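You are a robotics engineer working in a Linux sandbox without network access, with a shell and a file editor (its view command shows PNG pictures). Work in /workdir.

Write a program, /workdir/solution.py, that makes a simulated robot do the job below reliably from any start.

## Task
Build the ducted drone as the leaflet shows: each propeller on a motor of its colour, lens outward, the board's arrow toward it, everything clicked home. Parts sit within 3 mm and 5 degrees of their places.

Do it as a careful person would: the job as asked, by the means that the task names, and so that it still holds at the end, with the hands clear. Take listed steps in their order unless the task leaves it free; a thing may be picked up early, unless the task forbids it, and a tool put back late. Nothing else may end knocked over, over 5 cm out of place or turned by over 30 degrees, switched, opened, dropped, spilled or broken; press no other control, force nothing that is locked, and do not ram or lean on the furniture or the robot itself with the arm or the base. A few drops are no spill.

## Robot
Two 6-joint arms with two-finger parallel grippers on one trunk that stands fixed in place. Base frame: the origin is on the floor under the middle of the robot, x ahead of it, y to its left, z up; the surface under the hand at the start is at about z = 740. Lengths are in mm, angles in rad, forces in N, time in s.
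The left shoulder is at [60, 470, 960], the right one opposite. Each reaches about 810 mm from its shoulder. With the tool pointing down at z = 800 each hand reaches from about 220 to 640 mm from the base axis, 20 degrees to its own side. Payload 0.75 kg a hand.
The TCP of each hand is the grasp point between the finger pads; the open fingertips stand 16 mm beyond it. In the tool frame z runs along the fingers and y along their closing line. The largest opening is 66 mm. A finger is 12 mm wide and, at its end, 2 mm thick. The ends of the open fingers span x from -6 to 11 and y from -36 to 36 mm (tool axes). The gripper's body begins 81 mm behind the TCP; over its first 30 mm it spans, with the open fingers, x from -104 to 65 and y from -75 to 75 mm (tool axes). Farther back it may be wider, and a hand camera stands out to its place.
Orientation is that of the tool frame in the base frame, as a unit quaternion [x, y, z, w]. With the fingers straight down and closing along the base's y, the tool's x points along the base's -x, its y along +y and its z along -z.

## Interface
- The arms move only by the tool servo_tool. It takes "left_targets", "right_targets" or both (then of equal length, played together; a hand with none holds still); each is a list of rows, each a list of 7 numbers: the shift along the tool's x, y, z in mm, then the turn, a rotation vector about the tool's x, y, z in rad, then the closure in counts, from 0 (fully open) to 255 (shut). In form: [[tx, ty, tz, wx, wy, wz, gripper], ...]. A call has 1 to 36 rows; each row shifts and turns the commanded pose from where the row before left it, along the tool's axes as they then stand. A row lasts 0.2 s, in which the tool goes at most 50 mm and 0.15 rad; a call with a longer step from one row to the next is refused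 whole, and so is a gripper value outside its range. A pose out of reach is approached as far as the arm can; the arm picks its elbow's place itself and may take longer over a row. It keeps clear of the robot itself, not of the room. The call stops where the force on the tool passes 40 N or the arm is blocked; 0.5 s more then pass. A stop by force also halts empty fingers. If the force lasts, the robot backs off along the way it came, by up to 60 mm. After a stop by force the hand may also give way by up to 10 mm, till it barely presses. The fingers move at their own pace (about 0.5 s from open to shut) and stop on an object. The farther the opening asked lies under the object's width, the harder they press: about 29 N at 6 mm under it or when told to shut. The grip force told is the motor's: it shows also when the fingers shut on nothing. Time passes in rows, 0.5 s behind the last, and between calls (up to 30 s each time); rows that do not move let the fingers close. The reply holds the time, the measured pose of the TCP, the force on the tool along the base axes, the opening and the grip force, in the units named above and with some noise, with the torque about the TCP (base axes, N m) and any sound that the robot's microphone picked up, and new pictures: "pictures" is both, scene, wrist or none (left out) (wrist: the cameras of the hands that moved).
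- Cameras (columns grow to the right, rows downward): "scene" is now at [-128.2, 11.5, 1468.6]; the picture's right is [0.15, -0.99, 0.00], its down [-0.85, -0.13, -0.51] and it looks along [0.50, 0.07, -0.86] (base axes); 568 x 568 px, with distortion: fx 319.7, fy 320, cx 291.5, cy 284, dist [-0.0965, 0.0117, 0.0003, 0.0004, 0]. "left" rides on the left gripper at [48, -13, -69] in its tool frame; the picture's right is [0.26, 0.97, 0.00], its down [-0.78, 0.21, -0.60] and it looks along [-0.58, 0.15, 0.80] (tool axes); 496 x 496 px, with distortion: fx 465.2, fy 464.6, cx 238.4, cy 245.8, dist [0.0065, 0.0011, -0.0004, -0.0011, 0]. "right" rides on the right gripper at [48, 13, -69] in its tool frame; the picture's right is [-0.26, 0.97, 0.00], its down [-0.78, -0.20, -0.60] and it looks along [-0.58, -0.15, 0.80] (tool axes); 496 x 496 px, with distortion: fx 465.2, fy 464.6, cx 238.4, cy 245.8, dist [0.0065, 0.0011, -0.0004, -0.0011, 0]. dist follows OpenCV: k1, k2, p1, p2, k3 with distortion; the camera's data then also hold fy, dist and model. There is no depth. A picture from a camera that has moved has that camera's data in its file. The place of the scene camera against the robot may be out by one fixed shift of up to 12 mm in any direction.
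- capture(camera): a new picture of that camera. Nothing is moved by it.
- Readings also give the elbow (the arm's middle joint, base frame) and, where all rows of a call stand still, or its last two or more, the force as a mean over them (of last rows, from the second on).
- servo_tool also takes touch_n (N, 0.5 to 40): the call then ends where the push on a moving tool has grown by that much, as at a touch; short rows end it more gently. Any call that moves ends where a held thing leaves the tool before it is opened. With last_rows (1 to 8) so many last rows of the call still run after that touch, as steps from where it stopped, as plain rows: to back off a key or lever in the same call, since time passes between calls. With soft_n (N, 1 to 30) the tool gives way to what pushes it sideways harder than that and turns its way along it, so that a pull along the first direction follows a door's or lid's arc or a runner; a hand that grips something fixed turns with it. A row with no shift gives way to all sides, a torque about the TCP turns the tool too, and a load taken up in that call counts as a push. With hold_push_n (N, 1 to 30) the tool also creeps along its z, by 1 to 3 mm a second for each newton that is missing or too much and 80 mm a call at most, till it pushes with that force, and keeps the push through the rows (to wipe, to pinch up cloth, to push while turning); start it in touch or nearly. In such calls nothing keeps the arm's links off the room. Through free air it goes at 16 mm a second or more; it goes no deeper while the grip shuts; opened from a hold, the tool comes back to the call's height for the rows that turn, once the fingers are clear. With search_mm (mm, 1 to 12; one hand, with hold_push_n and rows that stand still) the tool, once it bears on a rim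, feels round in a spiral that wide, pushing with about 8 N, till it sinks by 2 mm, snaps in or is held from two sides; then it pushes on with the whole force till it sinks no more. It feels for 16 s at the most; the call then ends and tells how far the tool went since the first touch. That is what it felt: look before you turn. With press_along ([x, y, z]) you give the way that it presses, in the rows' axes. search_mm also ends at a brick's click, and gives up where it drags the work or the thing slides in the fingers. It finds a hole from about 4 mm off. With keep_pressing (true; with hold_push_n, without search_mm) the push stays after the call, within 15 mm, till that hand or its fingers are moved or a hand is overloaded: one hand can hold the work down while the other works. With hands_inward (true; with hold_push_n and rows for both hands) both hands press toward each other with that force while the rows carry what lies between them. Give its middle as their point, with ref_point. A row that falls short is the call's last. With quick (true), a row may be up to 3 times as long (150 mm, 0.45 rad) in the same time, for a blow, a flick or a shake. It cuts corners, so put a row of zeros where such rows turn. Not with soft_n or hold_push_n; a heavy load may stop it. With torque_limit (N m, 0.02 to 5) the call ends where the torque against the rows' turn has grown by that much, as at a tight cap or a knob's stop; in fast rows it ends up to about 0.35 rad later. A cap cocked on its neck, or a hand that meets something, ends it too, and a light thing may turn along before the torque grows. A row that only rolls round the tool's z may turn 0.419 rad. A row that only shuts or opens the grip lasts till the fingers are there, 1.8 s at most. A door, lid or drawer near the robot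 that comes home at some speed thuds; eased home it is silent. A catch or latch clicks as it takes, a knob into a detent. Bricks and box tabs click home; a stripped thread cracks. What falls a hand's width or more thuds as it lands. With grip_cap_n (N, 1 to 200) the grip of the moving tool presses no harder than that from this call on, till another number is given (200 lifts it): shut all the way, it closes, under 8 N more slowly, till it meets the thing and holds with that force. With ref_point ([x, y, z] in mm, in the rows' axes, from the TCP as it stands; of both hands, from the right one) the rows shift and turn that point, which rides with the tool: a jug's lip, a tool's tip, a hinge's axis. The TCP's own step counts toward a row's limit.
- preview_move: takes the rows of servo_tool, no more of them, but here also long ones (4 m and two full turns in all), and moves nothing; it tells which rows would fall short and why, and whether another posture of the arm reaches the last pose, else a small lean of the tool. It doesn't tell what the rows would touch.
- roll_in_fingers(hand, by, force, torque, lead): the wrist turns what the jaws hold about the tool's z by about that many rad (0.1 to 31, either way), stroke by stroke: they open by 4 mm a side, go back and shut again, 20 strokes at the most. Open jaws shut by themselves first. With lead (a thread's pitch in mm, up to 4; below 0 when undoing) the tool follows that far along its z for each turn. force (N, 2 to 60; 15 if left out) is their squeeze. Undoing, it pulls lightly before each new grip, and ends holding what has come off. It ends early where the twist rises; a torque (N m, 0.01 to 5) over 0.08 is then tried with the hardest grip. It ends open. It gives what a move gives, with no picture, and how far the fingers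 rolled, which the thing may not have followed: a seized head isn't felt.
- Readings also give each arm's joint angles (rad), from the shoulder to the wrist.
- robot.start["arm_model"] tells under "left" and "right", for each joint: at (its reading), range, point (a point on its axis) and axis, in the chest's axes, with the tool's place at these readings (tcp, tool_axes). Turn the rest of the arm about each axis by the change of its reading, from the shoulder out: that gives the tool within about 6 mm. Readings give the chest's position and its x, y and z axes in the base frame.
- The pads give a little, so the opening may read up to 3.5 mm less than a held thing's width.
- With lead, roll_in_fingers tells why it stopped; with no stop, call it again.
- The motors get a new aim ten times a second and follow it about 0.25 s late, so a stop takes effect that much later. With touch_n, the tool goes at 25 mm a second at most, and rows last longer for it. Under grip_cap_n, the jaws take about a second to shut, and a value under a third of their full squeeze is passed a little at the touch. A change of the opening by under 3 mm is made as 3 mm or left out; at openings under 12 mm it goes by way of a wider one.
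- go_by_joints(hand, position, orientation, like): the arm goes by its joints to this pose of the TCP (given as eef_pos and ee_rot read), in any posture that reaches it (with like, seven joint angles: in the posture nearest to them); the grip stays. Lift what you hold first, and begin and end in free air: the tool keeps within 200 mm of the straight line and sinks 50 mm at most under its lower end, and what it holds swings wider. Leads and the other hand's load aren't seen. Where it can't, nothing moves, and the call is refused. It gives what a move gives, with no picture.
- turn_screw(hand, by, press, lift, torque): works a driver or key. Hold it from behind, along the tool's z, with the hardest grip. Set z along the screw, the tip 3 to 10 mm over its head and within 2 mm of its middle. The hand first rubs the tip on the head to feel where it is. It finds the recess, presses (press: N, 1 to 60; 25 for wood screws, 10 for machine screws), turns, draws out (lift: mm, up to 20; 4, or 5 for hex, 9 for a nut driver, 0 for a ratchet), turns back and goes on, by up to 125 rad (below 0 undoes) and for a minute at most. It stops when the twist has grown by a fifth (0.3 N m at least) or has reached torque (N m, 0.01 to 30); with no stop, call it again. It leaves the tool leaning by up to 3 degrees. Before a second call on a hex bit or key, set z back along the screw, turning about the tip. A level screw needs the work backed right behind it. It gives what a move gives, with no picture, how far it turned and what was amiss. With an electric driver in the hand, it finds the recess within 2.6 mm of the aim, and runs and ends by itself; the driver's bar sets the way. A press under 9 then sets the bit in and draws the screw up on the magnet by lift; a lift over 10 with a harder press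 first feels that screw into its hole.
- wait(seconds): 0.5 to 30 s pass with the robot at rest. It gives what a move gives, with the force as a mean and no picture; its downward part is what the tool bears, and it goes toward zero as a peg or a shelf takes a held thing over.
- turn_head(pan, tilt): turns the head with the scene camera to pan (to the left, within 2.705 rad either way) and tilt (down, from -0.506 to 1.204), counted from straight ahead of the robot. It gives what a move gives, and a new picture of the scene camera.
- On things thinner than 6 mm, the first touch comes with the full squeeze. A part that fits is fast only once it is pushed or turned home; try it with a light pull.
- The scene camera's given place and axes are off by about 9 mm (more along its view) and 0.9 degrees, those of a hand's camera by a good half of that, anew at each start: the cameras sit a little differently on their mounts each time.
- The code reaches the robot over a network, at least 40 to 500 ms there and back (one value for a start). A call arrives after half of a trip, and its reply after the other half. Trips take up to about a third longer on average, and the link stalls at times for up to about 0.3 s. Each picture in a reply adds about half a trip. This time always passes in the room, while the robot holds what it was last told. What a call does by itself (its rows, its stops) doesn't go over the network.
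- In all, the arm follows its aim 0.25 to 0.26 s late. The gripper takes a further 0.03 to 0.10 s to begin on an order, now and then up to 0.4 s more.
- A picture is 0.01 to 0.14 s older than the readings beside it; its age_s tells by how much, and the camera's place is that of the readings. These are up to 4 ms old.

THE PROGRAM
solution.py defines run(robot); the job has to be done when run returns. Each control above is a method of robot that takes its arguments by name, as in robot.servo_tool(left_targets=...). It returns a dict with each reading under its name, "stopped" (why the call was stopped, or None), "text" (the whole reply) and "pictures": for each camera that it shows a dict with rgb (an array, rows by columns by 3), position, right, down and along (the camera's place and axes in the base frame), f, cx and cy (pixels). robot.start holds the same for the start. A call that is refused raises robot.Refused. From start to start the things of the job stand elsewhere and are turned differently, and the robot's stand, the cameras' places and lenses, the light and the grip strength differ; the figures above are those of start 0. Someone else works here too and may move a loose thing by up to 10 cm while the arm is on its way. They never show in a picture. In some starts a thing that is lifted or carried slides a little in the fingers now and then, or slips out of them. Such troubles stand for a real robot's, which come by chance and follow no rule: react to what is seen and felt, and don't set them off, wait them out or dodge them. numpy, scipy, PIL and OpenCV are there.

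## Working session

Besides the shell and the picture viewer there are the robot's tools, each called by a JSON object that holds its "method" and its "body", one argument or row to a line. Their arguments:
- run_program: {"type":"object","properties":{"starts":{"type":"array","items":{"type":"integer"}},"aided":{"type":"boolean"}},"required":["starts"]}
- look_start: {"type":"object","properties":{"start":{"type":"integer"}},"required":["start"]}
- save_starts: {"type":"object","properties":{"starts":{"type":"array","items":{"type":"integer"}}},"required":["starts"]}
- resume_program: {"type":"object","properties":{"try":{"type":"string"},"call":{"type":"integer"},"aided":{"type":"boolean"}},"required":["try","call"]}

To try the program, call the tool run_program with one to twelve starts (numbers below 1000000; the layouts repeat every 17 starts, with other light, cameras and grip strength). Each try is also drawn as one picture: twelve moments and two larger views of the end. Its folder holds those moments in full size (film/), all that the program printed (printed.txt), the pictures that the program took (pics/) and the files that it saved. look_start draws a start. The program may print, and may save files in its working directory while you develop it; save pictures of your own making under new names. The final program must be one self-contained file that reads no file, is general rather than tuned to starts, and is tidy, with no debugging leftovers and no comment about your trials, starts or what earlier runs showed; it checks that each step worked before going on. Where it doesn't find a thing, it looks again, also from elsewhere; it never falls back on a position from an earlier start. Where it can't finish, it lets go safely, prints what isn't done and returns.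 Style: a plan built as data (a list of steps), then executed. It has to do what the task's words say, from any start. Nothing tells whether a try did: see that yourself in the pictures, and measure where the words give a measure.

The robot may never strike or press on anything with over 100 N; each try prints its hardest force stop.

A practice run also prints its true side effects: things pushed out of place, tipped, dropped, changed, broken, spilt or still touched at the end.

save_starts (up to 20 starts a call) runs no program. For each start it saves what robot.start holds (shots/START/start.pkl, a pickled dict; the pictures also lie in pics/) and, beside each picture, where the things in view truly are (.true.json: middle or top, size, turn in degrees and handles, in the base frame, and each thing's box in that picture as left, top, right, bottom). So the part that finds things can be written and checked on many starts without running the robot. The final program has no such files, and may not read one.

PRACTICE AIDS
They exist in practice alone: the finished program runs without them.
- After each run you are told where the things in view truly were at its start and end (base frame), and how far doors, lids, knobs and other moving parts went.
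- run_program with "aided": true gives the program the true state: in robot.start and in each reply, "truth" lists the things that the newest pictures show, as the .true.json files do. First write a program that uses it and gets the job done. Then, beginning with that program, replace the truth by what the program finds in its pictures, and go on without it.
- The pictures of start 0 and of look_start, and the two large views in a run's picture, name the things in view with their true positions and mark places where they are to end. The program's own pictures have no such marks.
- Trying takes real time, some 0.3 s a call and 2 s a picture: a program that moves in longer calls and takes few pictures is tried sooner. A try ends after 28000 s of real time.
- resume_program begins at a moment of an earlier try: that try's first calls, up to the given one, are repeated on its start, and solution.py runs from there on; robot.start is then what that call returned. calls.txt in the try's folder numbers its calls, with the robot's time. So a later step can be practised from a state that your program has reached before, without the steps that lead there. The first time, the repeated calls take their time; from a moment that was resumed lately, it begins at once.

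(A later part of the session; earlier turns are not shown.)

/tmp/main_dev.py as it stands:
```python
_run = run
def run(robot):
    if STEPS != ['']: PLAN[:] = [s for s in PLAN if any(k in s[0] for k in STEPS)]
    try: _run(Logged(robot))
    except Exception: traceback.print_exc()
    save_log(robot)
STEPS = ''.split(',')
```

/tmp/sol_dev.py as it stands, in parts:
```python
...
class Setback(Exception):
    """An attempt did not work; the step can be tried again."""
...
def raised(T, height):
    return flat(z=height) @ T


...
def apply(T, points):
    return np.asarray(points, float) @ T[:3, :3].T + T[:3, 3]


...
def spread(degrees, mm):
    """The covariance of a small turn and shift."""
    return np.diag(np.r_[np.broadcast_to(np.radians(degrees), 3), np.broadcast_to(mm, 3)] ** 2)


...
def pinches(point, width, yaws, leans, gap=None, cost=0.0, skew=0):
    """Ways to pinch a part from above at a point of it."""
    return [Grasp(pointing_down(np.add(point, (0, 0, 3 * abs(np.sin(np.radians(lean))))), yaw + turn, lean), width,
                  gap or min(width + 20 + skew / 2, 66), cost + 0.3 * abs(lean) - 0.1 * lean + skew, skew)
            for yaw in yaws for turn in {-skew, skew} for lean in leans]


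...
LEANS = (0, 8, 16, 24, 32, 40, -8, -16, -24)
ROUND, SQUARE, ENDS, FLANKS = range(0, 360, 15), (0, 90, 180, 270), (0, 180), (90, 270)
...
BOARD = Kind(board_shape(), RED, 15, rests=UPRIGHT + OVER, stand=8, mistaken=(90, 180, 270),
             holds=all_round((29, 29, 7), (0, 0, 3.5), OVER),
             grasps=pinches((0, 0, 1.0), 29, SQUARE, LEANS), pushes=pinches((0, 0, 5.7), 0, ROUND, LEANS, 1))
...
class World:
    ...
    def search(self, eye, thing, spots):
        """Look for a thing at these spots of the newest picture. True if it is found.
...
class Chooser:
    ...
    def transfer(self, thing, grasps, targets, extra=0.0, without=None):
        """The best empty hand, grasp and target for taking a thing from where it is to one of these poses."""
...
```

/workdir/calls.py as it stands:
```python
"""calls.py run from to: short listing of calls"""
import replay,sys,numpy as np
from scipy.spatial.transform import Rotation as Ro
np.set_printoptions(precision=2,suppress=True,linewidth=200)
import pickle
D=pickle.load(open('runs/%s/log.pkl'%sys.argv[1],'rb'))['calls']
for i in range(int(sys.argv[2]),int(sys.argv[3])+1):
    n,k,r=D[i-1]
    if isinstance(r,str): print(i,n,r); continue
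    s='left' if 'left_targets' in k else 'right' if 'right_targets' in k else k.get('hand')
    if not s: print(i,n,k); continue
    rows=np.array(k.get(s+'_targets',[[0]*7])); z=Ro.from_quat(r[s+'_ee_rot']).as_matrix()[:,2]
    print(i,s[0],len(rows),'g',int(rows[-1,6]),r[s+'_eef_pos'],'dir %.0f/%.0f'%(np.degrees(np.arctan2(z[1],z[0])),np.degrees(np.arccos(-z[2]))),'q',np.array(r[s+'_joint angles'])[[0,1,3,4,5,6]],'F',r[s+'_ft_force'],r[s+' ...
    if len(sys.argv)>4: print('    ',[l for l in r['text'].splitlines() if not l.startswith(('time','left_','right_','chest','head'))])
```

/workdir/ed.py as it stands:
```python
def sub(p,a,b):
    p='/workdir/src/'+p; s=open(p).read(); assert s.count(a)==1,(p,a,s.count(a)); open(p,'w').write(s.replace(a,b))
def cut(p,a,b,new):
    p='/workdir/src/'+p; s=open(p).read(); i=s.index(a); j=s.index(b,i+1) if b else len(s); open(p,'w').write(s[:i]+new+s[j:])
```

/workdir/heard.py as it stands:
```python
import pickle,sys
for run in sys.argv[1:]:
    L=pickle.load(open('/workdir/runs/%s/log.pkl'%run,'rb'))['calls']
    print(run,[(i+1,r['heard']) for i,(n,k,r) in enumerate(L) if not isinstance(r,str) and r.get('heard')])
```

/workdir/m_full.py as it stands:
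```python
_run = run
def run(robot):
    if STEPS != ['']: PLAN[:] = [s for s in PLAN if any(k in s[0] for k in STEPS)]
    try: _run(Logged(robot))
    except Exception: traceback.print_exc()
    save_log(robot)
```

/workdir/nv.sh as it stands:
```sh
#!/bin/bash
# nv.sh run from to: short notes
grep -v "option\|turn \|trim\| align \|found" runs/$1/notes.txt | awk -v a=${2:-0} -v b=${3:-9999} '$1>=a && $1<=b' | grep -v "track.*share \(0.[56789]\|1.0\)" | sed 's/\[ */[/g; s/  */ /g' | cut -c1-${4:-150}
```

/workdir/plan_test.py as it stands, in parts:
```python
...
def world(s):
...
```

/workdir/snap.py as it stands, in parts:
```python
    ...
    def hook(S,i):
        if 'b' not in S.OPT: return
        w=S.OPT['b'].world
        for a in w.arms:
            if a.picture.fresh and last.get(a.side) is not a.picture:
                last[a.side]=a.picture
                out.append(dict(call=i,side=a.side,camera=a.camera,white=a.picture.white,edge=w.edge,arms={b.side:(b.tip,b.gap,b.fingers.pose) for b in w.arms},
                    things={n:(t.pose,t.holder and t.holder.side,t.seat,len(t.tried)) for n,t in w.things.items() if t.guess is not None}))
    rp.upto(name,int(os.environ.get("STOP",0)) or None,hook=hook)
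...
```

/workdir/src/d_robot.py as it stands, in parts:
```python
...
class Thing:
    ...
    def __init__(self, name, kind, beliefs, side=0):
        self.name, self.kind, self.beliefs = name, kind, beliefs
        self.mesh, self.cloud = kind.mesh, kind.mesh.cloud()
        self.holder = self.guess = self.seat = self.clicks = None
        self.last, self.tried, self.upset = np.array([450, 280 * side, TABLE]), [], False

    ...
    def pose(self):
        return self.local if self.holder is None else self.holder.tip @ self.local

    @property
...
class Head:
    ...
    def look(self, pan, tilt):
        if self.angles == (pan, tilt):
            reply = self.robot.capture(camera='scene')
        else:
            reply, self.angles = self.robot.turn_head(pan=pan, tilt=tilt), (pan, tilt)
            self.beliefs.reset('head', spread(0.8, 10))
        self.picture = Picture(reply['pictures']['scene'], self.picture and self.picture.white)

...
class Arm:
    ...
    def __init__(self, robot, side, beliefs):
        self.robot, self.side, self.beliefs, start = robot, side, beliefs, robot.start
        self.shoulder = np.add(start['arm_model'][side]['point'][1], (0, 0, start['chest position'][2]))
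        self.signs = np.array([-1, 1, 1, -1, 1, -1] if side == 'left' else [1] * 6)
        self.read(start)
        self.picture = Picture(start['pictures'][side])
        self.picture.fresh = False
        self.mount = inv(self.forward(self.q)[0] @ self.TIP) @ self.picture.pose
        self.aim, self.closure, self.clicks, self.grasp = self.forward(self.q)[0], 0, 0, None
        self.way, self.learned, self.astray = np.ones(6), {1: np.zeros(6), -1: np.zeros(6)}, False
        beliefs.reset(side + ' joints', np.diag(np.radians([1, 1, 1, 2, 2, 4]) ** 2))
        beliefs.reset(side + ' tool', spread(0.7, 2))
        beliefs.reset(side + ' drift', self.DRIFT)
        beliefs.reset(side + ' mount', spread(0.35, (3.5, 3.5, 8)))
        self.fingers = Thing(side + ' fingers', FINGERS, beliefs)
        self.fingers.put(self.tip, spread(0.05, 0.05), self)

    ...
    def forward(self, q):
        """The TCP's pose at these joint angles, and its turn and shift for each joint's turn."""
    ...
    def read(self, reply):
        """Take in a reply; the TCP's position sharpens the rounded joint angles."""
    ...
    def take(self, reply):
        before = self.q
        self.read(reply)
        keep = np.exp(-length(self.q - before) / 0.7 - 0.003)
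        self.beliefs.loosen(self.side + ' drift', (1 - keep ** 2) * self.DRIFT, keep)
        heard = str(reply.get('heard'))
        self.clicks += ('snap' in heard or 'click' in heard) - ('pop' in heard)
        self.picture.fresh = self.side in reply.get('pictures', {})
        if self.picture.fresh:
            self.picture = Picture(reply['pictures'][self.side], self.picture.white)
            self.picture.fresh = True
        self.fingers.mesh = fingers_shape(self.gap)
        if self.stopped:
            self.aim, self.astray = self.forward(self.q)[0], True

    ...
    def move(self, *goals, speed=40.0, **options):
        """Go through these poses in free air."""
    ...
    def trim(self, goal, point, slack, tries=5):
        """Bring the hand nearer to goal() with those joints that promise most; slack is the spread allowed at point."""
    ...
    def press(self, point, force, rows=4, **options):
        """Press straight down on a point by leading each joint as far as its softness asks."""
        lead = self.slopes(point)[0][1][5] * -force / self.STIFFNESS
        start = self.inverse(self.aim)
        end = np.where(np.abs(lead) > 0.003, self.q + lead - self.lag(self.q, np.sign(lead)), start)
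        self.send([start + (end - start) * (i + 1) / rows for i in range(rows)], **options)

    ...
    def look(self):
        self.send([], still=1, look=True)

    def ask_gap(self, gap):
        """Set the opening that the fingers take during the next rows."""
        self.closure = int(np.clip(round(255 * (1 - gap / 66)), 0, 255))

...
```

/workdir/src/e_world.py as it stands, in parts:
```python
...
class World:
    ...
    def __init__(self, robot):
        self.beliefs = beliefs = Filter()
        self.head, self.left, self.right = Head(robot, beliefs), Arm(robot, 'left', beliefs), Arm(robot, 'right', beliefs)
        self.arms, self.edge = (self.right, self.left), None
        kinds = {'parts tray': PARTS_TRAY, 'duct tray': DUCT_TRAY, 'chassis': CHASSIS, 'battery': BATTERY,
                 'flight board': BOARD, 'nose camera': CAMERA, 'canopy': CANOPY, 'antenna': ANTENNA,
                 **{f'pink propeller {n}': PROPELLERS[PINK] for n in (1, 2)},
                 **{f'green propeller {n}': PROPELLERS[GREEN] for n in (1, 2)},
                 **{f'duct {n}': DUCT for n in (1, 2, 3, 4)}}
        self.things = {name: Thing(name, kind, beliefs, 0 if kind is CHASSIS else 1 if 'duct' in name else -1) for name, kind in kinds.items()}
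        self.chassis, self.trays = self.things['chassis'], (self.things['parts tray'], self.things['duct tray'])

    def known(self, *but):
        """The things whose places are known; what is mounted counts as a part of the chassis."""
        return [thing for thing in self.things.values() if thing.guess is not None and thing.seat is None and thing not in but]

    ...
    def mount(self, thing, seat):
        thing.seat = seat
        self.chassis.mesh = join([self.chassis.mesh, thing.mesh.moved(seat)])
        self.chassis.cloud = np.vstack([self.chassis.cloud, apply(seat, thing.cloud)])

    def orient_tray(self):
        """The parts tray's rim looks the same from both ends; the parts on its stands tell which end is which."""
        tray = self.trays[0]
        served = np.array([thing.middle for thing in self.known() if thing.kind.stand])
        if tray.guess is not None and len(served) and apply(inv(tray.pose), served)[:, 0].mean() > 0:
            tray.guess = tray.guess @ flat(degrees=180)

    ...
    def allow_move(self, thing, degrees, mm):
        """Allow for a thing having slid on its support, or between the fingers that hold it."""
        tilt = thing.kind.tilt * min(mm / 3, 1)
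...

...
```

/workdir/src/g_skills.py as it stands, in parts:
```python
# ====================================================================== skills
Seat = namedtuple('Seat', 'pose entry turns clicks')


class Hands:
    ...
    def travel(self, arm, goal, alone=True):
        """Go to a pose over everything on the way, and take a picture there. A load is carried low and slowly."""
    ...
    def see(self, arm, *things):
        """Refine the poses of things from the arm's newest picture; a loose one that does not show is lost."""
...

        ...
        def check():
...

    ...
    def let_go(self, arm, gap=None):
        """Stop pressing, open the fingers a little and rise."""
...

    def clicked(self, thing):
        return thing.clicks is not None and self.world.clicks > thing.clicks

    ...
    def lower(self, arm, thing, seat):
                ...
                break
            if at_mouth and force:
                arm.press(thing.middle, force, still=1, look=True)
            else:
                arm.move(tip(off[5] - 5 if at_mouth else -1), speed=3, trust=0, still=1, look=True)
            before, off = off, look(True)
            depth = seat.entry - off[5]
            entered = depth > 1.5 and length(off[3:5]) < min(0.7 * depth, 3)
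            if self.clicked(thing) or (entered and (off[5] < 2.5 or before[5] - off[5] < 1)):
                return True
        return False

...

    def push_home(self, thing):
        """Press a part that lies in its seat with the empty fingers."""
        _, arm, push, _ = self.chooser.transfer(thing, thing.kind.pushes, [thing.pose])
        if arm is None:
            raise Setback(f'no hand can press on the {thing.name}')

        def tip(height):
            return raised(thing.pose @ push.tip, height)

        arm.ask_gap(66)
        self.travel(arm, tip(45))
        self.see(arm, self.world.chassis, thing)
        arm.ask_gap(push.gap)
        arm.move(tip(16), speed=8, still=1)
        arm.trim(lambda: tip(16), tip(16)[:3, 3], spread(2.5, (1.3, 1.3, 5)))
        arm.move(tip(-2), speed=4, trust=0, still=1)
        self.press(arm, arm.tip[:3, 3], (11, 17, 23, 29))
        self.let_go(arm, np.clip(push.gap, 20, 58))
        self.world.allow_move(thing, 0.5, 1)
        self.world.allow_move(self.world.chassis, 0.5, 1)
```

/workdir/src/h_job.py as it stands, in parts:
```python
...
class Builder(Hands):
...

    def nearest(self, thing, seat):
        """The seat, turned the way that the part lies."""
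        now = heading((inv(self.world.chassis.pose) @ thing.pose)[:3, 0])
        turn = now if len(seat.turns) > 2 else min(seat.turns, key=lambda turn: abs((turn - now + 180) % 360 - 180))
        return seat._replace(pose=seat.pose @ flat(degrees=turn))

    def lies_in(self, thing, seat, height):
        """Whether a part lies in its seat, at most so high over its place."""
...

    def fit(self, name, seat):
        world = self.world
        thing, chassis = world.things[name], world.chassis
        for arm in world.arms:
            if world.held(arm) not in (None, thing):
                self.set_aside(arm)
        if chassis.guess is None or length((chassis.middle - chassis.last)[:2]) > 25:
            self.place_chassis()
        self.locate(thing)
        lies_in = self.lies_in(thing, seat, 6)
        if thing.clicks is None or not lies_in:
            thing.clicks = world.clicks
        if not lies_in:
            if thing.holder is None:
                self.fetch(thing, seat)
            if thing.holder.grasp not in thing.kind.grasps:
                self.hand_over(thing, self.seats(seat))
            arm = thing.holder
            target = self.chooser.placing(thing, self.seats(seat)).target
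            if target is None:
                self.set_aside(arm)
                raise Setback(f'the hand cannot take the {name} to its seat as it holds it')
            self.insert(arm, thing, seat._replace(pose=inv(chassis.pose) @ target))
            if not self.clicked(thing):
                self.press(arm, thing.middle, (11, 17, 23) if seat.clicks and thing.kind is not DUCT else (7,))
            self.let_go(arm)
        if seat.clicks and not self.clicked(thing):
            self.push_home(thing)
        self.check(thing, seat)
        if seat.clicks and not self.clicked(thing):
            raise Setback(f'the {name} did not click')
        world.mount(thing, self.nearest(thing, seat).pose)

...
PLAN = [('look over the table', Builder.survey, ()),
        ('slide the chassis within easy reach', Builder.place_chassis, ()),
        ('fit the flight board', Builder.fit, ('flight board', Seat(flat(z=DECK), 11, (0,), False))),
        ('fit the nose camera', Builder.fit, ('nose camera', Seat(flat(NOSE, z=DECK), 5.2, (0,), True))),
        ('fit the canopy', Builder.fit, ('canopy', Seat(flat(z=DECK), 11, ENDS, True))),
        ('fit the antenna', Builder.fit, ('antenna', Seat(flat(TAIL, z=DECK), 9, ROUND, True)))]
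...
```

```bash
cd /workdir && ./nv.sh 022_start55 240 300 150; ./nv.sh 022_start54 244 262 150; python heard.py $(ls runs | grep -E "^02[12]_") | sed "s/'//g" | python3 -c "
import sys,re,collections
for l in sys.stdin: print(l.split()[0], dict(collections.Counter(re.findall(r'\d+, ([^)]*)\)',l))))"
```

```text
242 grip duct 2 gap 1.70 off [0.45 -0.06 -0.26 -0.99 -0.68 1.23]
246 went to 28.00 [0.34 -0.25 0.06 -0.34 0.64 27.42] [-1.9 4.9 1.8]
249 went to 0.00 [0.46 -0.08 -0.55 -0.1 1.32 18.64] [-1.1 1.7 1.6]
250 went to 0.00 [0.29 -0.27 -0.25 0.87 0.84 17.65] [0.7 -1. 2.1]
251 pressed 7 [296.9 -8.57 769.54] [0.7 -2.1 1.3] 1.40
261 pressed 11 [291.01 -46.59 762.46] [0.2 2.5 19.4] 64.70
262 pressed 17 [290.88 -46.77 762.22] [0.9 2.6 22.2] 64.70
263 pressed 23 [290.69 -46.68 761.81] [3.4 4.6 28.6] 64.10
264 pressed 29 [290.29 -46.92 761.42] [4.6 6.7 33.5] 63.80
268 checked again [9.68 5.84 -0.49 3.25 -6.64 1.68]
268 SETBACK the duct 2 is not in its seat 
272 taking duct 2 2.73 right
278 grip duct 2 gap 2.00 off [-0.02 0.59 0.17 0.96 0.13 0.78]
282 went to 28.00 [0.94 0.27 0.25 -3.05 2.27 28.68] [0.1 2.3 1.8]
283 went to 0.00 [-0.05 -0.63 0.36 0.88 -0.89 16.67] [0.5 -0.8 2.2]
284 went to 0.00 [0.05 -0.15 -0.26 0.1 0.21 0.88] [0.3 0.6 4.6]
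285 pressed 7 [263.51 -30.07 761.63] [-0.5 -1.7 9.3] 2.20
292 pressed 11 [298.97 -50.57 760.4 ] [1.2 1.9 15.7] 65.20
293 TEXT heard: snap
293 pressed 17 [298.92 -51.41 759.27] [2.4 3.6 22.3] 65.00
296 checked [0.58 0.37 -0. -0.15 0.08 -0.1 ]
296 STEP fit duct 3 time 770
296 taking duct 3 2.13 left
245 pressed 11 [464.59 -40.98 760.38] [7.3 7.5 17.2] 64.40
246 TEXT heard: snap
246 pressed 17 [464.73 -41.03 759.65] [5.5 3.6 21.4] 64.40
249 checked [-0.14 0.76 0. -0.22 0.02 -0.34]
249 STEP fit duct 2 time 610
249 taking duct 2 0.83 left
252 track left duct 2 share 0.00 hits 0 odd 0.0 blur 4/1 [-0. 0. -0. 0. -0. 0.] (439.4 415.4 744.8) yaw -2.0 tilt 0.5
252 track left duct 2 share 0.04 hits 13 odd 22.1 blur 16/3 [-1.89 -0.23 -0.24 -2.73 12.04 6.29] (453.0 412.2 747.1) yaw -1.9 tilt 2.3
252 SETBACK the duct 2 is not where it was 
256 taking duct 2 1.10 left
262 grip duct 2 gap 2.50 off [0.36 0.27 -0.07 0.45 -0.76 1.03]
021_start34 {'snap': 12}
021_start37 {'snap': 12}
021_start39 {'snap': 12}
021_start41 {'snap': 12}
021_start44 {'snap': 12}
021_start45 {'snap': 12}
021_start46 {'snap': 13, 'pop': 1}
021_start47 {'snap': 12}
021_start50 {'snap': 12}
021_start52 {'snap': 12}
021_start60 {'snap': 12}
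021_start66 {'snap': 12}
022_start54 {'snap': 12}
022_start55 {'snap': 12}
022_start56 {'snap': 12}
022_start57 {'snap': 12}
022_start58 {'snap': 12}
022_start59 {'snap': 12}
022_start62 {'snap': 12}
022_start63 {'snap': 12}
```

```bash
cd /workdir && python heard.py 021_start46; n=$(grep "heard.*pop" runs/021_start46/notes.txt | awk '{print $1}'); ./nv.sh 021_start46 $((n-8)) $((n+16)); python calls.py 021_start46 $((n-4)) $((n+3)) | cut -c1-150; python - <<'EOF'
import glob,re,collections,numpy as np
d=collections.defaultdict(list)
for f in sorted(glob.glob('/workdir/runs/02*/notes.txt')):
    step=None; last=None
    for l in open(f):
        m=re.search(r'STEP (.*) time',l)
        if m or ' pressed' in l:
            if last is not None: d[step].append(last); last=None
        if m: step=m.group(1).rstrip(' 1234').split()[-1]
        m=re.search(r'went to 0.00 \[([^\]]*)\]',l)
        if m: last=float(m.group(1).split()[5])
for k,v in d.items(): print(k,len(v),np.round(np.percentile(v,[0,10,50,90]),1),np.sort(v)[-5:])
EOF
```

```text
021_start46 [(47, 'snap'), (63, 'snap'), (93, 'snap'), (112, 'snap'), (131, 'snap'), (150, 'snap'), (169, 'snap'), (200, 'snap'), (228, 'snap'), (260, 'snap'), (283, 'pop'), (284, 'snap'), (292, 'snap'), (314, 'snap')]
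278 went to 28.00 [0.58 -0.79 -0.1 1.51 1.33 28.02] [0.6 -2.1 1.8]
279 went to 0.00 [0.13 0.19 -0.05 -1.12 -1.63 16.58] [-3.4 6.5 1.1]
280 went to 0.00 [0.06 0.3 -0.19 1.2 0.44 0.36] [-5.8 7.7 3.4]
281 pressed 7 [373.48 -63.49 761.59] [1.4 -2.2 8.8] 2.50
283 TEXT heard: pop
284 TEXT heard: snap
290 pressed 11 [414.09 -61.38 760.58] [4.5 4.6 16.9] 65.00
291 pressed 17 [413.75 -61.45 760.07] [0.8 0.4 19.5] 65.00
292 TEXT heard: snap
292 pressed 23 [413.75 -62.1 758.85] [9. 9.3 25.8] 64.50
295 checked [0.38 0.08 -0. 0.2 -0.4 0.98]
295 STEP fit the battery time 699
295 taking battery 18.92 right
297 print True 0.159 0.86
279 l 5 g 255 [378.3, -71.9, 799.0] dir -89/25 q [ 0.96  0.93  1.02  0.32  0.84 -0.8 ] F [-3.4, 6.5, 1.1] 2.2 
280 l 10 g 255 [379.6, -73.8, 782.5] dir -89/25 q [ 0.96  0.97  1.    0.33  0.83 -0.81] F [-5.8, 7.7, 3.4] 2.2 
281 l 5 g 255 [378.8, -73.3, 780.5] dir -90/25 q [ 0.96  0.98  1.    0.34  0.83 -0.81] F [1.4, -2.2, 8.8] 2.5 
282 l 1 g 255 [379.1, -73.4, 780.8] dir -90/25 q [ 0.96  0.98  1.    0.34  0.83 -0.81] F [5.0, -7.7, 3.8] 2.5 
283 l 3 g 201 [379.8, -73.2, 780.5] dir -90/25 q [ 0.96  0.98  1.    0.34  0.82 -0.81] F [5.9, -7.0, 0.4] 14.2 
284 l 7 g 201 [378.5, -72.6, 808.7] dir -90/25 q [ 0.96  0.93  0.99  0.32  0.88 -0.79] F [0.3, 1.0, -3.5] 14.5 
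285 l 25 g 201 [307.5, 498.6, 1011.8] dir 9/3 q [-0.11 -0.39  2.12 -0.    1.35 -0.13] F [0.9, -0.5, -3.7] 14.5 
286 r 22 g 0 [425.3, -65.9, 817.8] dir 102/1 q [0.83 0.83 1.09 0.01 1.22 0.07] F [1.0, 1.3, 1.7] 66.0 
board 28 [-0.   0.2  0.6  1.3] [1.13 1.3  1.41 1.46 2.28]
camera 28 [-1.1 -0.   0.5  1.1] [1.02 1.05 1.26 2.57 2.82]
canopy 28 [0.9 1.  1.1 1.3] [1.23 1.24 1.29 4.8  5.04]
antenna 28 [0.8 1.3 2.  2.9] [2.64 2.66 3.57 3.85 7.38]
propeller 112 [-0.2  0.7  1.6  2.6] [4.68 4.76 4.83 4.83 5.09]
duct 113 [-2.2 -0.1  0.6  2.1] [ 2.47  3.12  4.21  4.23 17.65]
battery 28 [0.1 3.  4.7 5.6] [5.61 5.62 5.64 5.65 5.67]
```

```bash
cd /workdir && export OMP_NUM_THREADS=1 && cat > e1.py <<'EOF'
from ed import *
sub('g_skills.py','''            if self.clicked(thing) or (entered and (off[5] < 2.5 or before[5] - off[5] < 1)):
''','''            at_catch = off[5] < 6.5 and before[5] - off[5] < 1
            if self.clicked(thing) or (entered and (off[5] < 2.5 or at_catch)):
''')
cut('g_skills.py','''    def push_home(self, thing):''','''        arm.ask_gap(push.gap)
''','''    def push_home(self, thing, seat=None):
        """Press a part with the empty fingers: one that lies loose in this seat, or one that is mounted."""
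        chassis = self.world.chassis
        _, arm, push, _ = self.chooser.transfer(thing, thing.kind.pushes, [thing.pose])
        if arm is None:
            raise Setback(f'no hand can press on the {thing.name}')

        def tip(height):
            return raised(thing.pose @ push.tip, height)

        arm.ask_gap(66)
        self.travel(arm, tip(45))
        self.see(arm, chassis)
        if seat:
            self.see(arm, thing)
            if not self.lies_in(thing, seat, LOOSE):
                raise Setback(f'the {thing.name} lies beside its seat')
''')
sub('g_skills.py','''        self.world.allow_move(thing, 0.5, 1)
        self.world.allow_move(self.world.chassis, 0.5, 1)
''','''        self.world.allow_move(thing, 0.5, 1)
        self.world.allow_move(chassis, 0.5, 1)
''')
sub('g_skills.py','''Seat = namedtuple('Seat', 'pose entry turns clicks')
''','''Seat = namedtuple('Seat', 'pose entry turns clicks')
LOOSE = 7.0
''')
s=open('src/h_job.py').read(); i=s.index('    def nearest(self'); j=s.index('    def fit(self'); moved=s[i:j]; open('src/h_job.py','w').write(s[:i]+s[j:])
sub('g_skills.py','''    def clicked(self, thing):''',moved+'''    def clicked(self, thing):''')
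sub('h_job.py','''        lies_in = self.lies_in(thing, seat, 6)
        if thing.clicks is None or not lies_in:
            thing.clicks = world.clicks
''','''        lies_in = self.lies_in(thing, seat, LOOSE)
        if thing.clicks is None or not lies_in:
            thing.clicks = max(world.clicks, world.clicks_due)
''')
sub('h_job.py','''            self.push_home(thing)
        self.check(thing, seat)
        if seat.clicks and not self.clicked(thing):
            raise Setback(f'the {name} did not click')
''','''            self.push_home(thing, seat)
        self.check(thing, seat)
        for other in world.loosened():
            if seat.clicks and not self.clicked(thing):
                self.push_home(other)
        if seat.clicks and not self.clicked(thing):
            raise Setback(f'the {name} did not click')
''')
sub('d_robot.py','''        self.clicks += ('snap' in heard or 'click' in heard) - ('pop' in heard)
''','''        self.clicks += ('snap' in heard or 'click' in heard) - ('pop' in heard)
        if 'pop' in heard:
            self.pops.append(self.tip[:3, 3])
''')
sub('d_robot.py','''        self.aim, self.closure, self.clicks, self.grasp = self.forward(self.q)[0], 0, 0, None
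''','''        self.aim, self.closure, self.grasp, self.clicks, self.pops = self.forward(self.q)[0], 0, None, 0, []
''')
sub('d_robot.py','''        self.holder = self.guess = self.seat = self.clicks = None
''','''        self.holder = self.guess = self.base = self.clicks = None
''')
sub('d_robot.py','''        return self.local if self.holder is None else self.holder.tip @ self.local
''','''        if self.base:
            return self.base.pose @ self.guess
        return self.local if self.holder is None else self.holder.tip @ self.local
''')
sub('e_world.py','''thing.guess is not None and thing.seat is None and''','''thing.guess is not None and thing.base is None and''')
sub('e_world.py','''        self.arms, self.edge = (self.right, self.left), None
''','''        self.arms, self.edge, self.clicks_due = (self.right, self.left), None, 0
''')
sub('e_world.py','''        thing.seat = seat
''','''        """Make a part one with the chassis."""
        thing.base, thing.guess, self.clicks_due = self.chassis, seat, self.clicks
        self.left.pops, self.right.pops = [], []
''')
sub('e_world.py','''    def orient_tray(self):''','''    def loosened(self):
        """The mounted parts that were nearest to a hand when something was heard to pop out."""
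        def distance(thing):
            return np.linalg.norm(apply(thing.pose, thing.cloud)[:, None] - pops, axis=2).min()

        pops = self.left.pops + self.right.pops
        mounted = [thing for thing in self.things.values() if thing.base and thing.kind is not BOARD]
        return sorted(mounted, key=distance)[:3] if pops else []

    def orient_tray(self):''')
EOF
python e1.py; grep -n "\.seat\b" src/*.py; sed -i 's/t\.seat,len/t.guess if t.base else None,len/' snap.py; cat m_flip.py | head -20
cat > m_pop.py <<'EOF'
def pop_prop(self, name):
    w = self.world; t = w.things[name]
    pushes = [g for x in (-29, 29) for g in pinches((x, 0, 6.5), 0, ROUND, LEANS[:3], 1)]
    _, arm, push, _ = self.chooser.transfer(t, pushes, [t.pose])
    tip = lambda h: raised(t.pose @ push.tip, h)
    arm.ask_gap(66); self.travel(arm, tip(45)); self.see(arm, w.chassis); arm.ask_gap(1)
    arm.move(tip(16), speed=8, still=1); arm.trim(lambda: tip(16), tip(16)[:3, 3], spread(2.5, (1.3, 1.3, 5)))
    arm.move(tip(-2), speed=4, trust=0, still=1, look=True)
    self.press(arm, arm.tip[:3, 3], (3, 6, 10, 15))
    arm.look(); self.let_go(arm, 20); print('pops', len(arm.pops), 'clicks', w.clicks, w.clicks_due)
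STEPS = ['']
P = {s[0]: s for s in PLAN}
PLAN[:] = PLAN[:2] + [P['fit the flight board'], P['fit the canopy'], P['fit pink propeller 1'], ('pop', pop_prop, ('pink propeller 1',)), P['fit duct 1']]
EOF
python build.py m_pop.py
```

```text
_run = run
def flip(b, name):
    t = b.world.things[name]; b.locate(t); t.put(t.pose @ t.kind.over, t.kind.doubt)
def upend_battery(b):
    t = b.world.things['battery']; seat = OPT['seat']
    side = World.tell_side; World.tell_side = lambda *a: False
    try:
        b.locate(t)
        if t.pose[2, 2] > 0.7 and not t.holder: flip(b, 'battery')
        if not t.holder: b.fetch(t, seat)
        b.hand_over(t, b.seats(seat)); b.set_aside(t.holder); t.lose()
    finally: World.tell_side = side
def topple_canopy(b):
    t = b.world.things['canopy']; b.locate(t); old = t.pose
    if not t.holder: b.fetch(t, Seat(flat(z=DECK), 11, ENDS, True))
    arm = t.holder
    poses = [raised(P, 32) @ pose(rx(s * 1.0)) for P in b.chooser.rest_places(t)[0] for s in (1, -1)]
    costs = arm.strain(np.array(poses) @ inv(t.local)); b.travel(arm, poses[np.argmin(costs)] @ inv(t.local))
    arm.set_gap(66); t.lose(); arm.grasp = None; arm.move(raised(arm.tip @ flat(z=-60), 40), speed=15)
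def run(robot):
```

```bash
cd /workdir; ls; wc -l src/*; cat m_pop.py; cat mk.sh build.py
```

```text
an2.py
bench.py
blade.py
blade2.py
blade3.py
body.py
body2.py
body3.py
build.py
calls.py
cam.py
dev.py
devtail.py
e1.py
ed.py
heard.py
idlib.py
kin.py
lay.py
m_drop.py
m_flip.py
m_full.py
m_pop.py
m_probe.py
m_steps.py
m_survey.py
mk.sh
models.py
mont.py
nv.sh
obs.py
off.py
old
pfit.py
pics
plan_test.py
pv.py
replay.py
rp.py
runs
s2.py
shares.py
shots
snap.py
snaps
solution.py
src
st1.py
start0
t1.py
t10.py
t11.py
t12.py
t13.py
t14.py
t15.py
t16.py
t17.py
t18.py
t19.py
t2.py
t20.py
t3.py
t4.py
t5.py
t6.py
t7.py
t8.py
t9.py
v
vis.py
   107 src/a_geometry.py
   181 src/b_shapes.py
   232 src/c_pictures.py
   104 src/c_s_kinds.py
   375 src/d_robot.py
   293 src/e_world.py
   256 src/f_choosing.py
   345 src/g_skills.py
   157 src/h_job.py
  2050 total
def pop_prop(self, name):
    w = self.world; t = w.things[name]
    pushes = [g for x in (-29, 29) for g in pinches((x, 0, 6.5), 0, ROUND, LEANS[:3], 1)]
    _, arm, push, _ = self.chooser.transfer(t, pushes, [t.pose])
    tip = lambda h: raised(t.pose @ push.tip, h)
    arm.ask_gap(66); self.travel(arm, tip(45)); self.see(arm, w.chassis); arm.ask_gap(1)
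    arm.move(tip(16), speed=8, still=1); arm.trim(lambda: tip(16), tip(16)[:3, 3], spread(2.5, (1.3, 1.3, 5)))
    arm.move(tip(-2), speed=4, trust=0, still=1, look=True)
    self.press(arm, arm.tip[:3, 3], (3, 6, 10, 15))
    arm.look(); self.let_go(arm, 20); print('pops', len(arm.pops), 'clicks', w.clicks, w.clicks_due)
STEPS = ['']
P = {s[0]: s for s in PLAN}
PLAN[:] = PLAN[:2] + [P['fit the flight board'], P['fit the canopy'], P['fit pink propeller 1'], ('pop', pop_prop, ('pink propeller 1',)), P['fit duct 1']]
#!/bin/bash
# mk.sh "step words,comma separated"
(cat m_full.py; echo "STEPS = '$1'.split(',')") > /tmp/main_dev.py && python build.py /tmp/main_dev.py
"""build.py [dev main file]: joins src/*.py into solution.py; with no argument it is the final form."""
import glob,sys,re
def source(): return ''.join(open(f).read() for f in sorted(glob.glob('/workdir/src/*.py')))
def final(): return ''.join(l for l in source().splitlines(True) if not l.rstrip().endswith('# dev')).rstrip('\n')+'\n'
def dev(main=None): return source()+'\n'+open('/workdir/devtail.py').read()+(open(main).read() if main else '')
if __name__=='__main__':
    a=sys.argv[1:]
    open('/workdir/solution.py','w').write(final() if not a else dev(None if a[0]=='dev' else a[0]))
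    compile(open('/workdir/solution.py').read(),'solution.py','exec')
```

```bash
cd /workdir; cat src/g_skills.py
```

```text
# ====================================================================== skills
Seat = namedtuple('Seat', 'pose entry turns clicks')
LOOSE = 7.0


class Hands:
    """What the two hands can do: look, take, hand over, put down and press in."""

    def __init__(self, robot):
        self.world = World(robot)
        self.chooser = Chooser(self.world)

    def other(self, arm):
        return self.world.left if arm is self.world.right else self.world.right

    # ---- getting about
    @staticmethod
    def home(arm):
        return pointing_down((290, np.copysign(500, arm.shoulder[1]), 990), 0, 0)

    @staticmethod
    def above(arm, tip, height):
        """The pose straight over this one, as near to a height as the arm can take it; none if it is that high."""
        for rise in np.arange(height - tip[2, 3], 5, -10):
            if arm.allows(arm.solve(raised(tip, rise))):
                return [raised(tip, rise)]
        return []

    def park(self, arm):
        if length((arm.tip - self.home(arm))[:3, 3]) > 60:
            arm.move(*self.above(arm, arm.tip, TABLE + 130), self.home(arm))

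    def travel(self, arm, goal, alone=True):
        """Go to a pose over everything on the way, and take a picture there. A load is carried low and slowly."""
        if alone:
            self.park(self.other(arm))
        if arm.astray:
            note('ASTRAY', arm.side)  # dev
            arm.move(*self.above(arm, arm.tip, TABLE + 90) or [arm.tip], speed=15)
            arm.jump(arm.tip)
        start, load, way = arm.tip, self.world.held(arm), []
        if (np.abs(twist(goal @ inv(start), start[:3, 3])) > (0.2, 0.2, 0.2, 20, 20, 500)).any():
            height = self.chooser.clear_height(load, start, goal) if load else TABLE + 115
            way = self.above(arm, start, height) + self.above(arm, goal, height)
        arm.move(*way, goal, speed=28 if load else 40, still=1, look=True)

    # ---- looking
    def overview(self, pan=0.0):
        for arm in self.world.arms:
            self.park(arm)
        self.world.head.look(pan, 0.95)

    def view(self, point, distance=190):
        """Turn the camera of the nearer empty hand on a point, and check what is known against its picture."""
        world = self.world
        for arm in sorted(world.empty_arms(), key=lambda arm: length(point - arm.shoulder)):
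            tip = self.chooser.viewpoint(arm, point, distance)
            if tip is not None:
                arm.ask_gap(66)
                self.travel(arm, tip)
                world.track(arm, arm.fingers, ())
                for thing in world.known():
                    if thing.holder is None and arm.sees(thing.middle, -thing.kind.radius):
                        world.track(arm, thing, [(2, 25)] if thing in world.trays else ())
                return arm
        return None

    def found_by(self, eye, thing, near):
        return eye is not None and self.world.search(eye, thing, self.world.spots(eye, thing, near)[:3])

    def found_from_overview(self, thing):
        """Find a big thing in the scene picture, or a small one by a hand's camera where its colour shows there."""
        world = self.world
        if thing.kind.radius > 40 < thing.kind.blob or thing is world.chassis:
            if self.found_by(world.head, thing, thing.last):
                return True
        for spot in world.spots(world.head, thing, thing.last):
            if any(arm.sees(spot, 90) and self.found_by(arm, thing, spot) for arm in world.arms):
                return True
            if self.found_by(self.view(spot), thing, spot):
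                return True
        return False

    def locate(self, thing):
        """Find a thing whose place is not known: in the newest pictures, from the head, then all over the table."""
        if thing.guess is not None or any(arm.picture.fresh and self.found_by(arm, thing, thing.last) for arm in self.world.arms):
            return
        for pan in 0.0, np.copysign(0.5, thing.last[1]):
            self.overview(pan)
            if self.found_from_overview(thing):
                return
        points = [np.array([x, y, TABLE]) for x in (300, 460, 620) for y in range(-480, 481, 160)]
        for point in [thing.last] + sorted(points, key=lambda point: length(point - thing.last))[:10]:
            if self.found_by(self.view(point, 230), thing, point):
                return
        thing.upset = True
        raise Setback(f'the {thing.name} is nowhere to be seen')

    def see(self, arm, *things):
        """Refine the poses of things from the arm's newest picture; a loose one that does not show is lost."""
        for thing in things:
            if self.world.track(arm, thing) is False:
                if thing.holder is None:
                    thing.lose()
                raise Setback(f'the {thing.name} is not where it was')

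    def align(self, arm, goal, point, slack, things, rounds=3):
        """Correct and look till the hand is at goal(), which follows what is seen."""
        for _ in range(rounds):
            if np.abs(twist(goal() @ inv(arm.tip), point()) / np.diag(slack) ** 0.5).max() < 1:
                return
            arm.trim(goal, point(), slack)
            arm.look()
            self.see(arm, *things)
            note('  align', twist(goal() @ inv(arm.tip), point()) * DEG)  # dev

    # ---- taking and putting down
    def grip(self, arm, thing, grasp):
        """Bring the open fingers round a thing, from above or, if the other hand holds it, head on, and shut them."""
        def tip(distance=0.0):
            goal = thing.pose @ grasp.tip
            return goal @ flat(z=-distance) if thing.holder else raised(goal, distance)

        def check():
            self.see(arm, thing)
            if thing.kind is not CHASSIS and self.world.tell_turn(arm, thing):
                raise Setback(f'the {thing.name} lies another way round')

        thing.tried.append(grasp)
        arm.ask_gap(66)
        self.travel(arm, tip(65), alone=thing.holder is None)
        self.world.track(arm, arm.fingers, ())
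        check()
        arm.move(tip(28), speed=15, still=1, look=True)
        check()
        thing.upset = True
        arm.ask_gap(grasp.gap)
        arm.trim(lambda: tip(28), tip(28)[:3, 3], spread(3, (2, 2, 5)))
        arm.move(tip(2), speed=7, still=1, look=True)
        self.see(arm, thing)
        self.align(arm, tip, lambda: tip()[:3, 3], spread(2.5, 1.5), [thing], 2)
        arm.set_gap(0, look=grasp.skew > 0)
        note('grip', thing.name, 'gap', arm.gap, 'off', twist(inv(tip()) @ arm.tip, np.zeros(3)) * DEG)  # dev
        if not grasp.fits(arm.gap):
            if thing.holder is None:
                thing.lose()
            raise Setback(f'the fingers did not close on the {thing.name} as they should')
        if grasp.skew:
            self.world.allow_move(thing, grasp.skew / 2, 3)
            self.world.track(arm, thing)

    @staticmethod
    def own(arm, thing, grasp):
        """From now on the thing goes with this hand, whose fingers have centred it."""
        aside = (inv(arm.tip) @ thing.pose @ grasp.tip)[1, 3]
        thing.put(arm.tip @ flat(y=-aside) @ inv(arm.tip) @ thing.pose, spread((2, 2, 3), (1, 0.5, 1)), arm)
        arm.grasp = grasp

    def pick(self, arm, thing, grasp):
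        self.grip(arm, thing, grasp)
        self.own(arm, thing, grasp)
        arm.move(raised(arm.tip, 14), speed=5)
        arm.move(raised(arm.tip, 30), speed=15, still=1, look=True)
        self.see(arm, thing)

    def let_go(self, arm, gap=None):
        """Stop pressing, open the fingers a little and rise."""
        thing = self.world.held(arm)
        arm.relax()
        if thing:
            thing.put(thing.pose, spread(2, 2))
        gap, arm.grasp = gap or release_gap(arm.grasp), None
        arm.set_gap(gap)
        arm.move(*self.above(arm, arm.tip, arm.tip[2, 3] + 30) or [arm.tip], speed=10, still=1, look=True)

    def put_down(self, arm, thing, target):
        self.travel(arm, raised(target, 25) @ inv(thing.local))
        self.world.track(arm, thing)
        arm.move(raised(target, -2) @ inv(thing.local), speed=5, trust=0, still=1)
        self.let_go(arm)
        self.see(arm, thing)

    def carry(self, thing, transfer):
        if transfer.arm is None:
            raise Setback(f'no hand can move the {thing.name}')
        self.pick(transfer.arm, thing, transfer.grasp)
        self.put_down(transfer.arm, thing, transfer.target)

    def set_aside(self, arm):
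        """Put down what a hand holds, wherever there is room."""
        thing = self.world.held(arm)
        target = self.chooser.placing(thing, *self.chooser.rest_places(thing)).target
        if target is None:
            raise Setback(f'there is no place to put the {thing.name} down')
        self.put_down(arm, thing, target)

    def withdraw(self, arm, gap):
        """Open the fingers and back them away from the other hand."""
        arm.set_gap(max(gap, arm.gap))
        way = [arm.tip @ flat(z=-distance) for distance in (50, 35, 20)]
        arm.move(next((tip for tip in way if arm.allows(arm.solve(tip))), arm.tip), speed=10)
        self.park(arm)

    def hand_over(self, thing, seats):
        """Pass a part to the other hand, which takes it by one of its proper grasps."""
        giver, taker = thing.holder, self.other(thing.holder)
        cost, _, grasp, meeting = self.chooser.meeting(thing, giver, taker, seats)
        if grasp is None:
            self.set_aside(giver)
            raise Setback(f'the hands cannot pass the {thing.name} on')
        note('meeting', cost, describe(meeting))  # dev
        self.travel(giver, meeting @ inv(thing.local))
        self.see(giver, thing)
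        try:
            self.grip(taker, thing, grasp)
        except Setback:
            self.withdraw(taker, grasp.gap)
            raise
        gap, giver.grasp = release_gap(giver.grasp) + 6, None
        self.own(taker, thing, grasp)
        self.withdraw(giver, gap)
        taker.look()
        self.see(taker, thing)

    def slide(self, transfer):
        """Take the chassis by a motor and slide it over the table."""
        arm, grasp, chassis = transfer.arm, transfer.grasp, self.world.chassis
        self.grip(arm, chassis, grasp)
        start, goal = raised(arm.tip, 3), transfer.target @ grasp.tip
        try:
            arm.move(start, raised(goal, start[2, 3] - goal[2, 3]), speed=14, still=1)
        finally:
            end = arm.tip @ inv(grasp.tip)
            chassis.put(flat(*end[:2, 3], TABLE, heading(end[:3, 0])), spread((0.1, 0.1, 8), (5, 5, 0.3)))
        self.let_go(arm, grasp.gap)
        self.see(arm, chassis)

    # ---- fitting
    def misfit(self, thing, seat):
        """How a part is turned and shifted from a seat of the chassis, in the seat's axes."""
        return twist(inv(self.world.chassis.pose @ seat.pose) @ thing.pose, np.zeros(3))

    def nearest(self, thing, seat):
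        """The seat, turned the way that the part lies."""
        now = heading((inv(self.world.chassis.pose) @ thing.pose)[:3, 0])
        turn = now if len(seat.turns) > 2 else min(seat.turns, key=lambda turn: abs((turn - now + 180) % 360 - 180))
        return seat._replace(pose=seat.pose @ flat(degrees=turn))

    def lies_in(self, thing, seat, height):
        """Whether a part lies in its seat, at most so high over its place."""
        off = self.misfit(thing, self.nearest(thing, seat))
        return thing.holder is None and length(off[3:5]) < 3 and off[5] < height and length(off[:3]) < np.radians(1.5 + 1.2 * height)

    def clicked(self, thing):
        return thing.clicks is not None and self.world.clicks > thing.clicks

    def insert(self, arm, thing, seat):
        """Get a held part into its seat. Distance is what the camera tells worst, so later tries aim nearer and farther."""
        chassis = self.world.chassis
        self.travel(arm, chassis.pose @ raised(seat.pose, seat.entry + 28) @ inv(thing.local))
        self.see(arm, thing, chassis)
        sight = (thing.middle - arm.camera[:3, 3]) @ chassis.pose[:3, :2]
        for shift in 0, 0, 1.7, -1.7, 3.4, -3.4:
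            if self.lower(arm, thing, seat._replace(pose=flat(*shift * sight / length(sight)) @ seat.pose)):
                return
            arm.move(raised(arm.tip, seat.entry + 9 - self.misfit(thing, seat)[5]), speed=5)
        self.set_aside(arm)
        raise Setback(f'the {thing.name} does not go into its seat')

    def lower(self, arm, thing, seat):
        """Line a held part up just over its seat and lower it, with a firmer push if it sticks. True if it has entered."""
        world, chassis = self.world, self.world.chassis

        def tip(height):
            return chassis.pose @ raised(seat.pose, height) @ inv(thing.local)

        def poised():
            height = np.clip(self.misfit(thing, seat)[5] - seat.entry, 1.5, 8)
            return arm.tip_at(arm.swung(arm.reading_for(tip(seat.entry)), height))

        def look(touching):
            if touching:
                world.allow_move(chassis, 0.3, 0.5)
                arm.allow_flex()
            self.see(arm, thing, chassis)
            note('  went to', 0.0 if touching else seat.entry + 8.0, self.misfit(thing, seat) * DEG, arm.force)  # dev
            return self.misfit(thing, seat)

        arm.move(poised(), speed=7, still=1, look=True)
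        look(False)
        self.align(arm, poised, lambda: thing.pose[:3, 3], spread(1.2, (0.65, 0.65, 1.2)), [thing, chassis])
        drop = self.misfit(thing, seat)[5] - seat.entry + 3
        arm.follow([arm.swung(arm.q, -drop * share) for share in (0.3, 0.6, 0.8, 1)], trust=0, still=1, look=True)
        off = look(True)
        for force in 0, 0, 12, 18:
            at_mouth = off[5] > seat.entry - 2
            if at_mouth and length(off[3:5]) > (1.5 if force else 2.2):
                break
            if at_mouth and force:
                arm.press(thing.middle, force, still=1, look=True)
            else:
                arm.move(tip(off[5] - 5 if at_mouth else -1), speed=3, trust=0, still=1, look=True)
            before, off = off, look(True)
            depth = seat.entry - off[5]
            entered = depth > 1.5 and length(off[3:5]) < min(0.7 * depth, 3)
            at_catch = off[5] < 6.5 and before[5] - off[5] < 1
            if self.clicked(thing) or (entered and (off[5] < 2.5 or at_catch)):
                return True
        return False

    def press(self, arm, point, forces):
        """Press harder and harder till a click is heard."""
        clicks = arm.clicks
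        for force in forces:
            if arm.clicks == clicks and length(arm.force) < 33 and not arm.stopped:
                arm.press(point, force, still=1)
                note('  pressed', force, arm.tip[:3, 3], arm.force, arm.gap)  # dev

    def push_home(self, thing, seat=None):
        """Press a part with the empty fingers: one that lies loose in this seat, or one that is mounted."""
        chassis = self.world.chassis
        _, arm, push, _ = self.chooser.transfer(thing, thing.kind.pushes, [thing.pose])
        if arm is None:
            raise Setback(f'no hand can press on the {thing.name}')

        def tip(height):
            return raised(thing.pose @ push.tip, height)

        arm.ask_gap(66)
        self.travel(arm, tip(45))
        self.see(arm, chassis)
        if seat:
            self.see(arm, thing)
            if not self.lies_in(thing, seat, LOOSE):
                raise Setback(f'the {thing.name} lies beside its seat')
        arm.ask_gap(push.gap)
        arm.move(tip(16), speed=8, still=1)
        arm.trim(lambda: tip(16), tip(16)[:3, 3], spread(2.5, (1.3, 1.3, 5)))
        arm.move(tip(-2), speed=4, trust=0, still=1)
        self.press(arm, arm.tip[:3, 3], (11, 17, 23, 29))
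        self.let_go(arm, np.clip(push.gap, 20, 58))
        self.world.allow_move(thing, 0.5, 1)
        self.world.allow_move(chassis, 0.5, 1)
```

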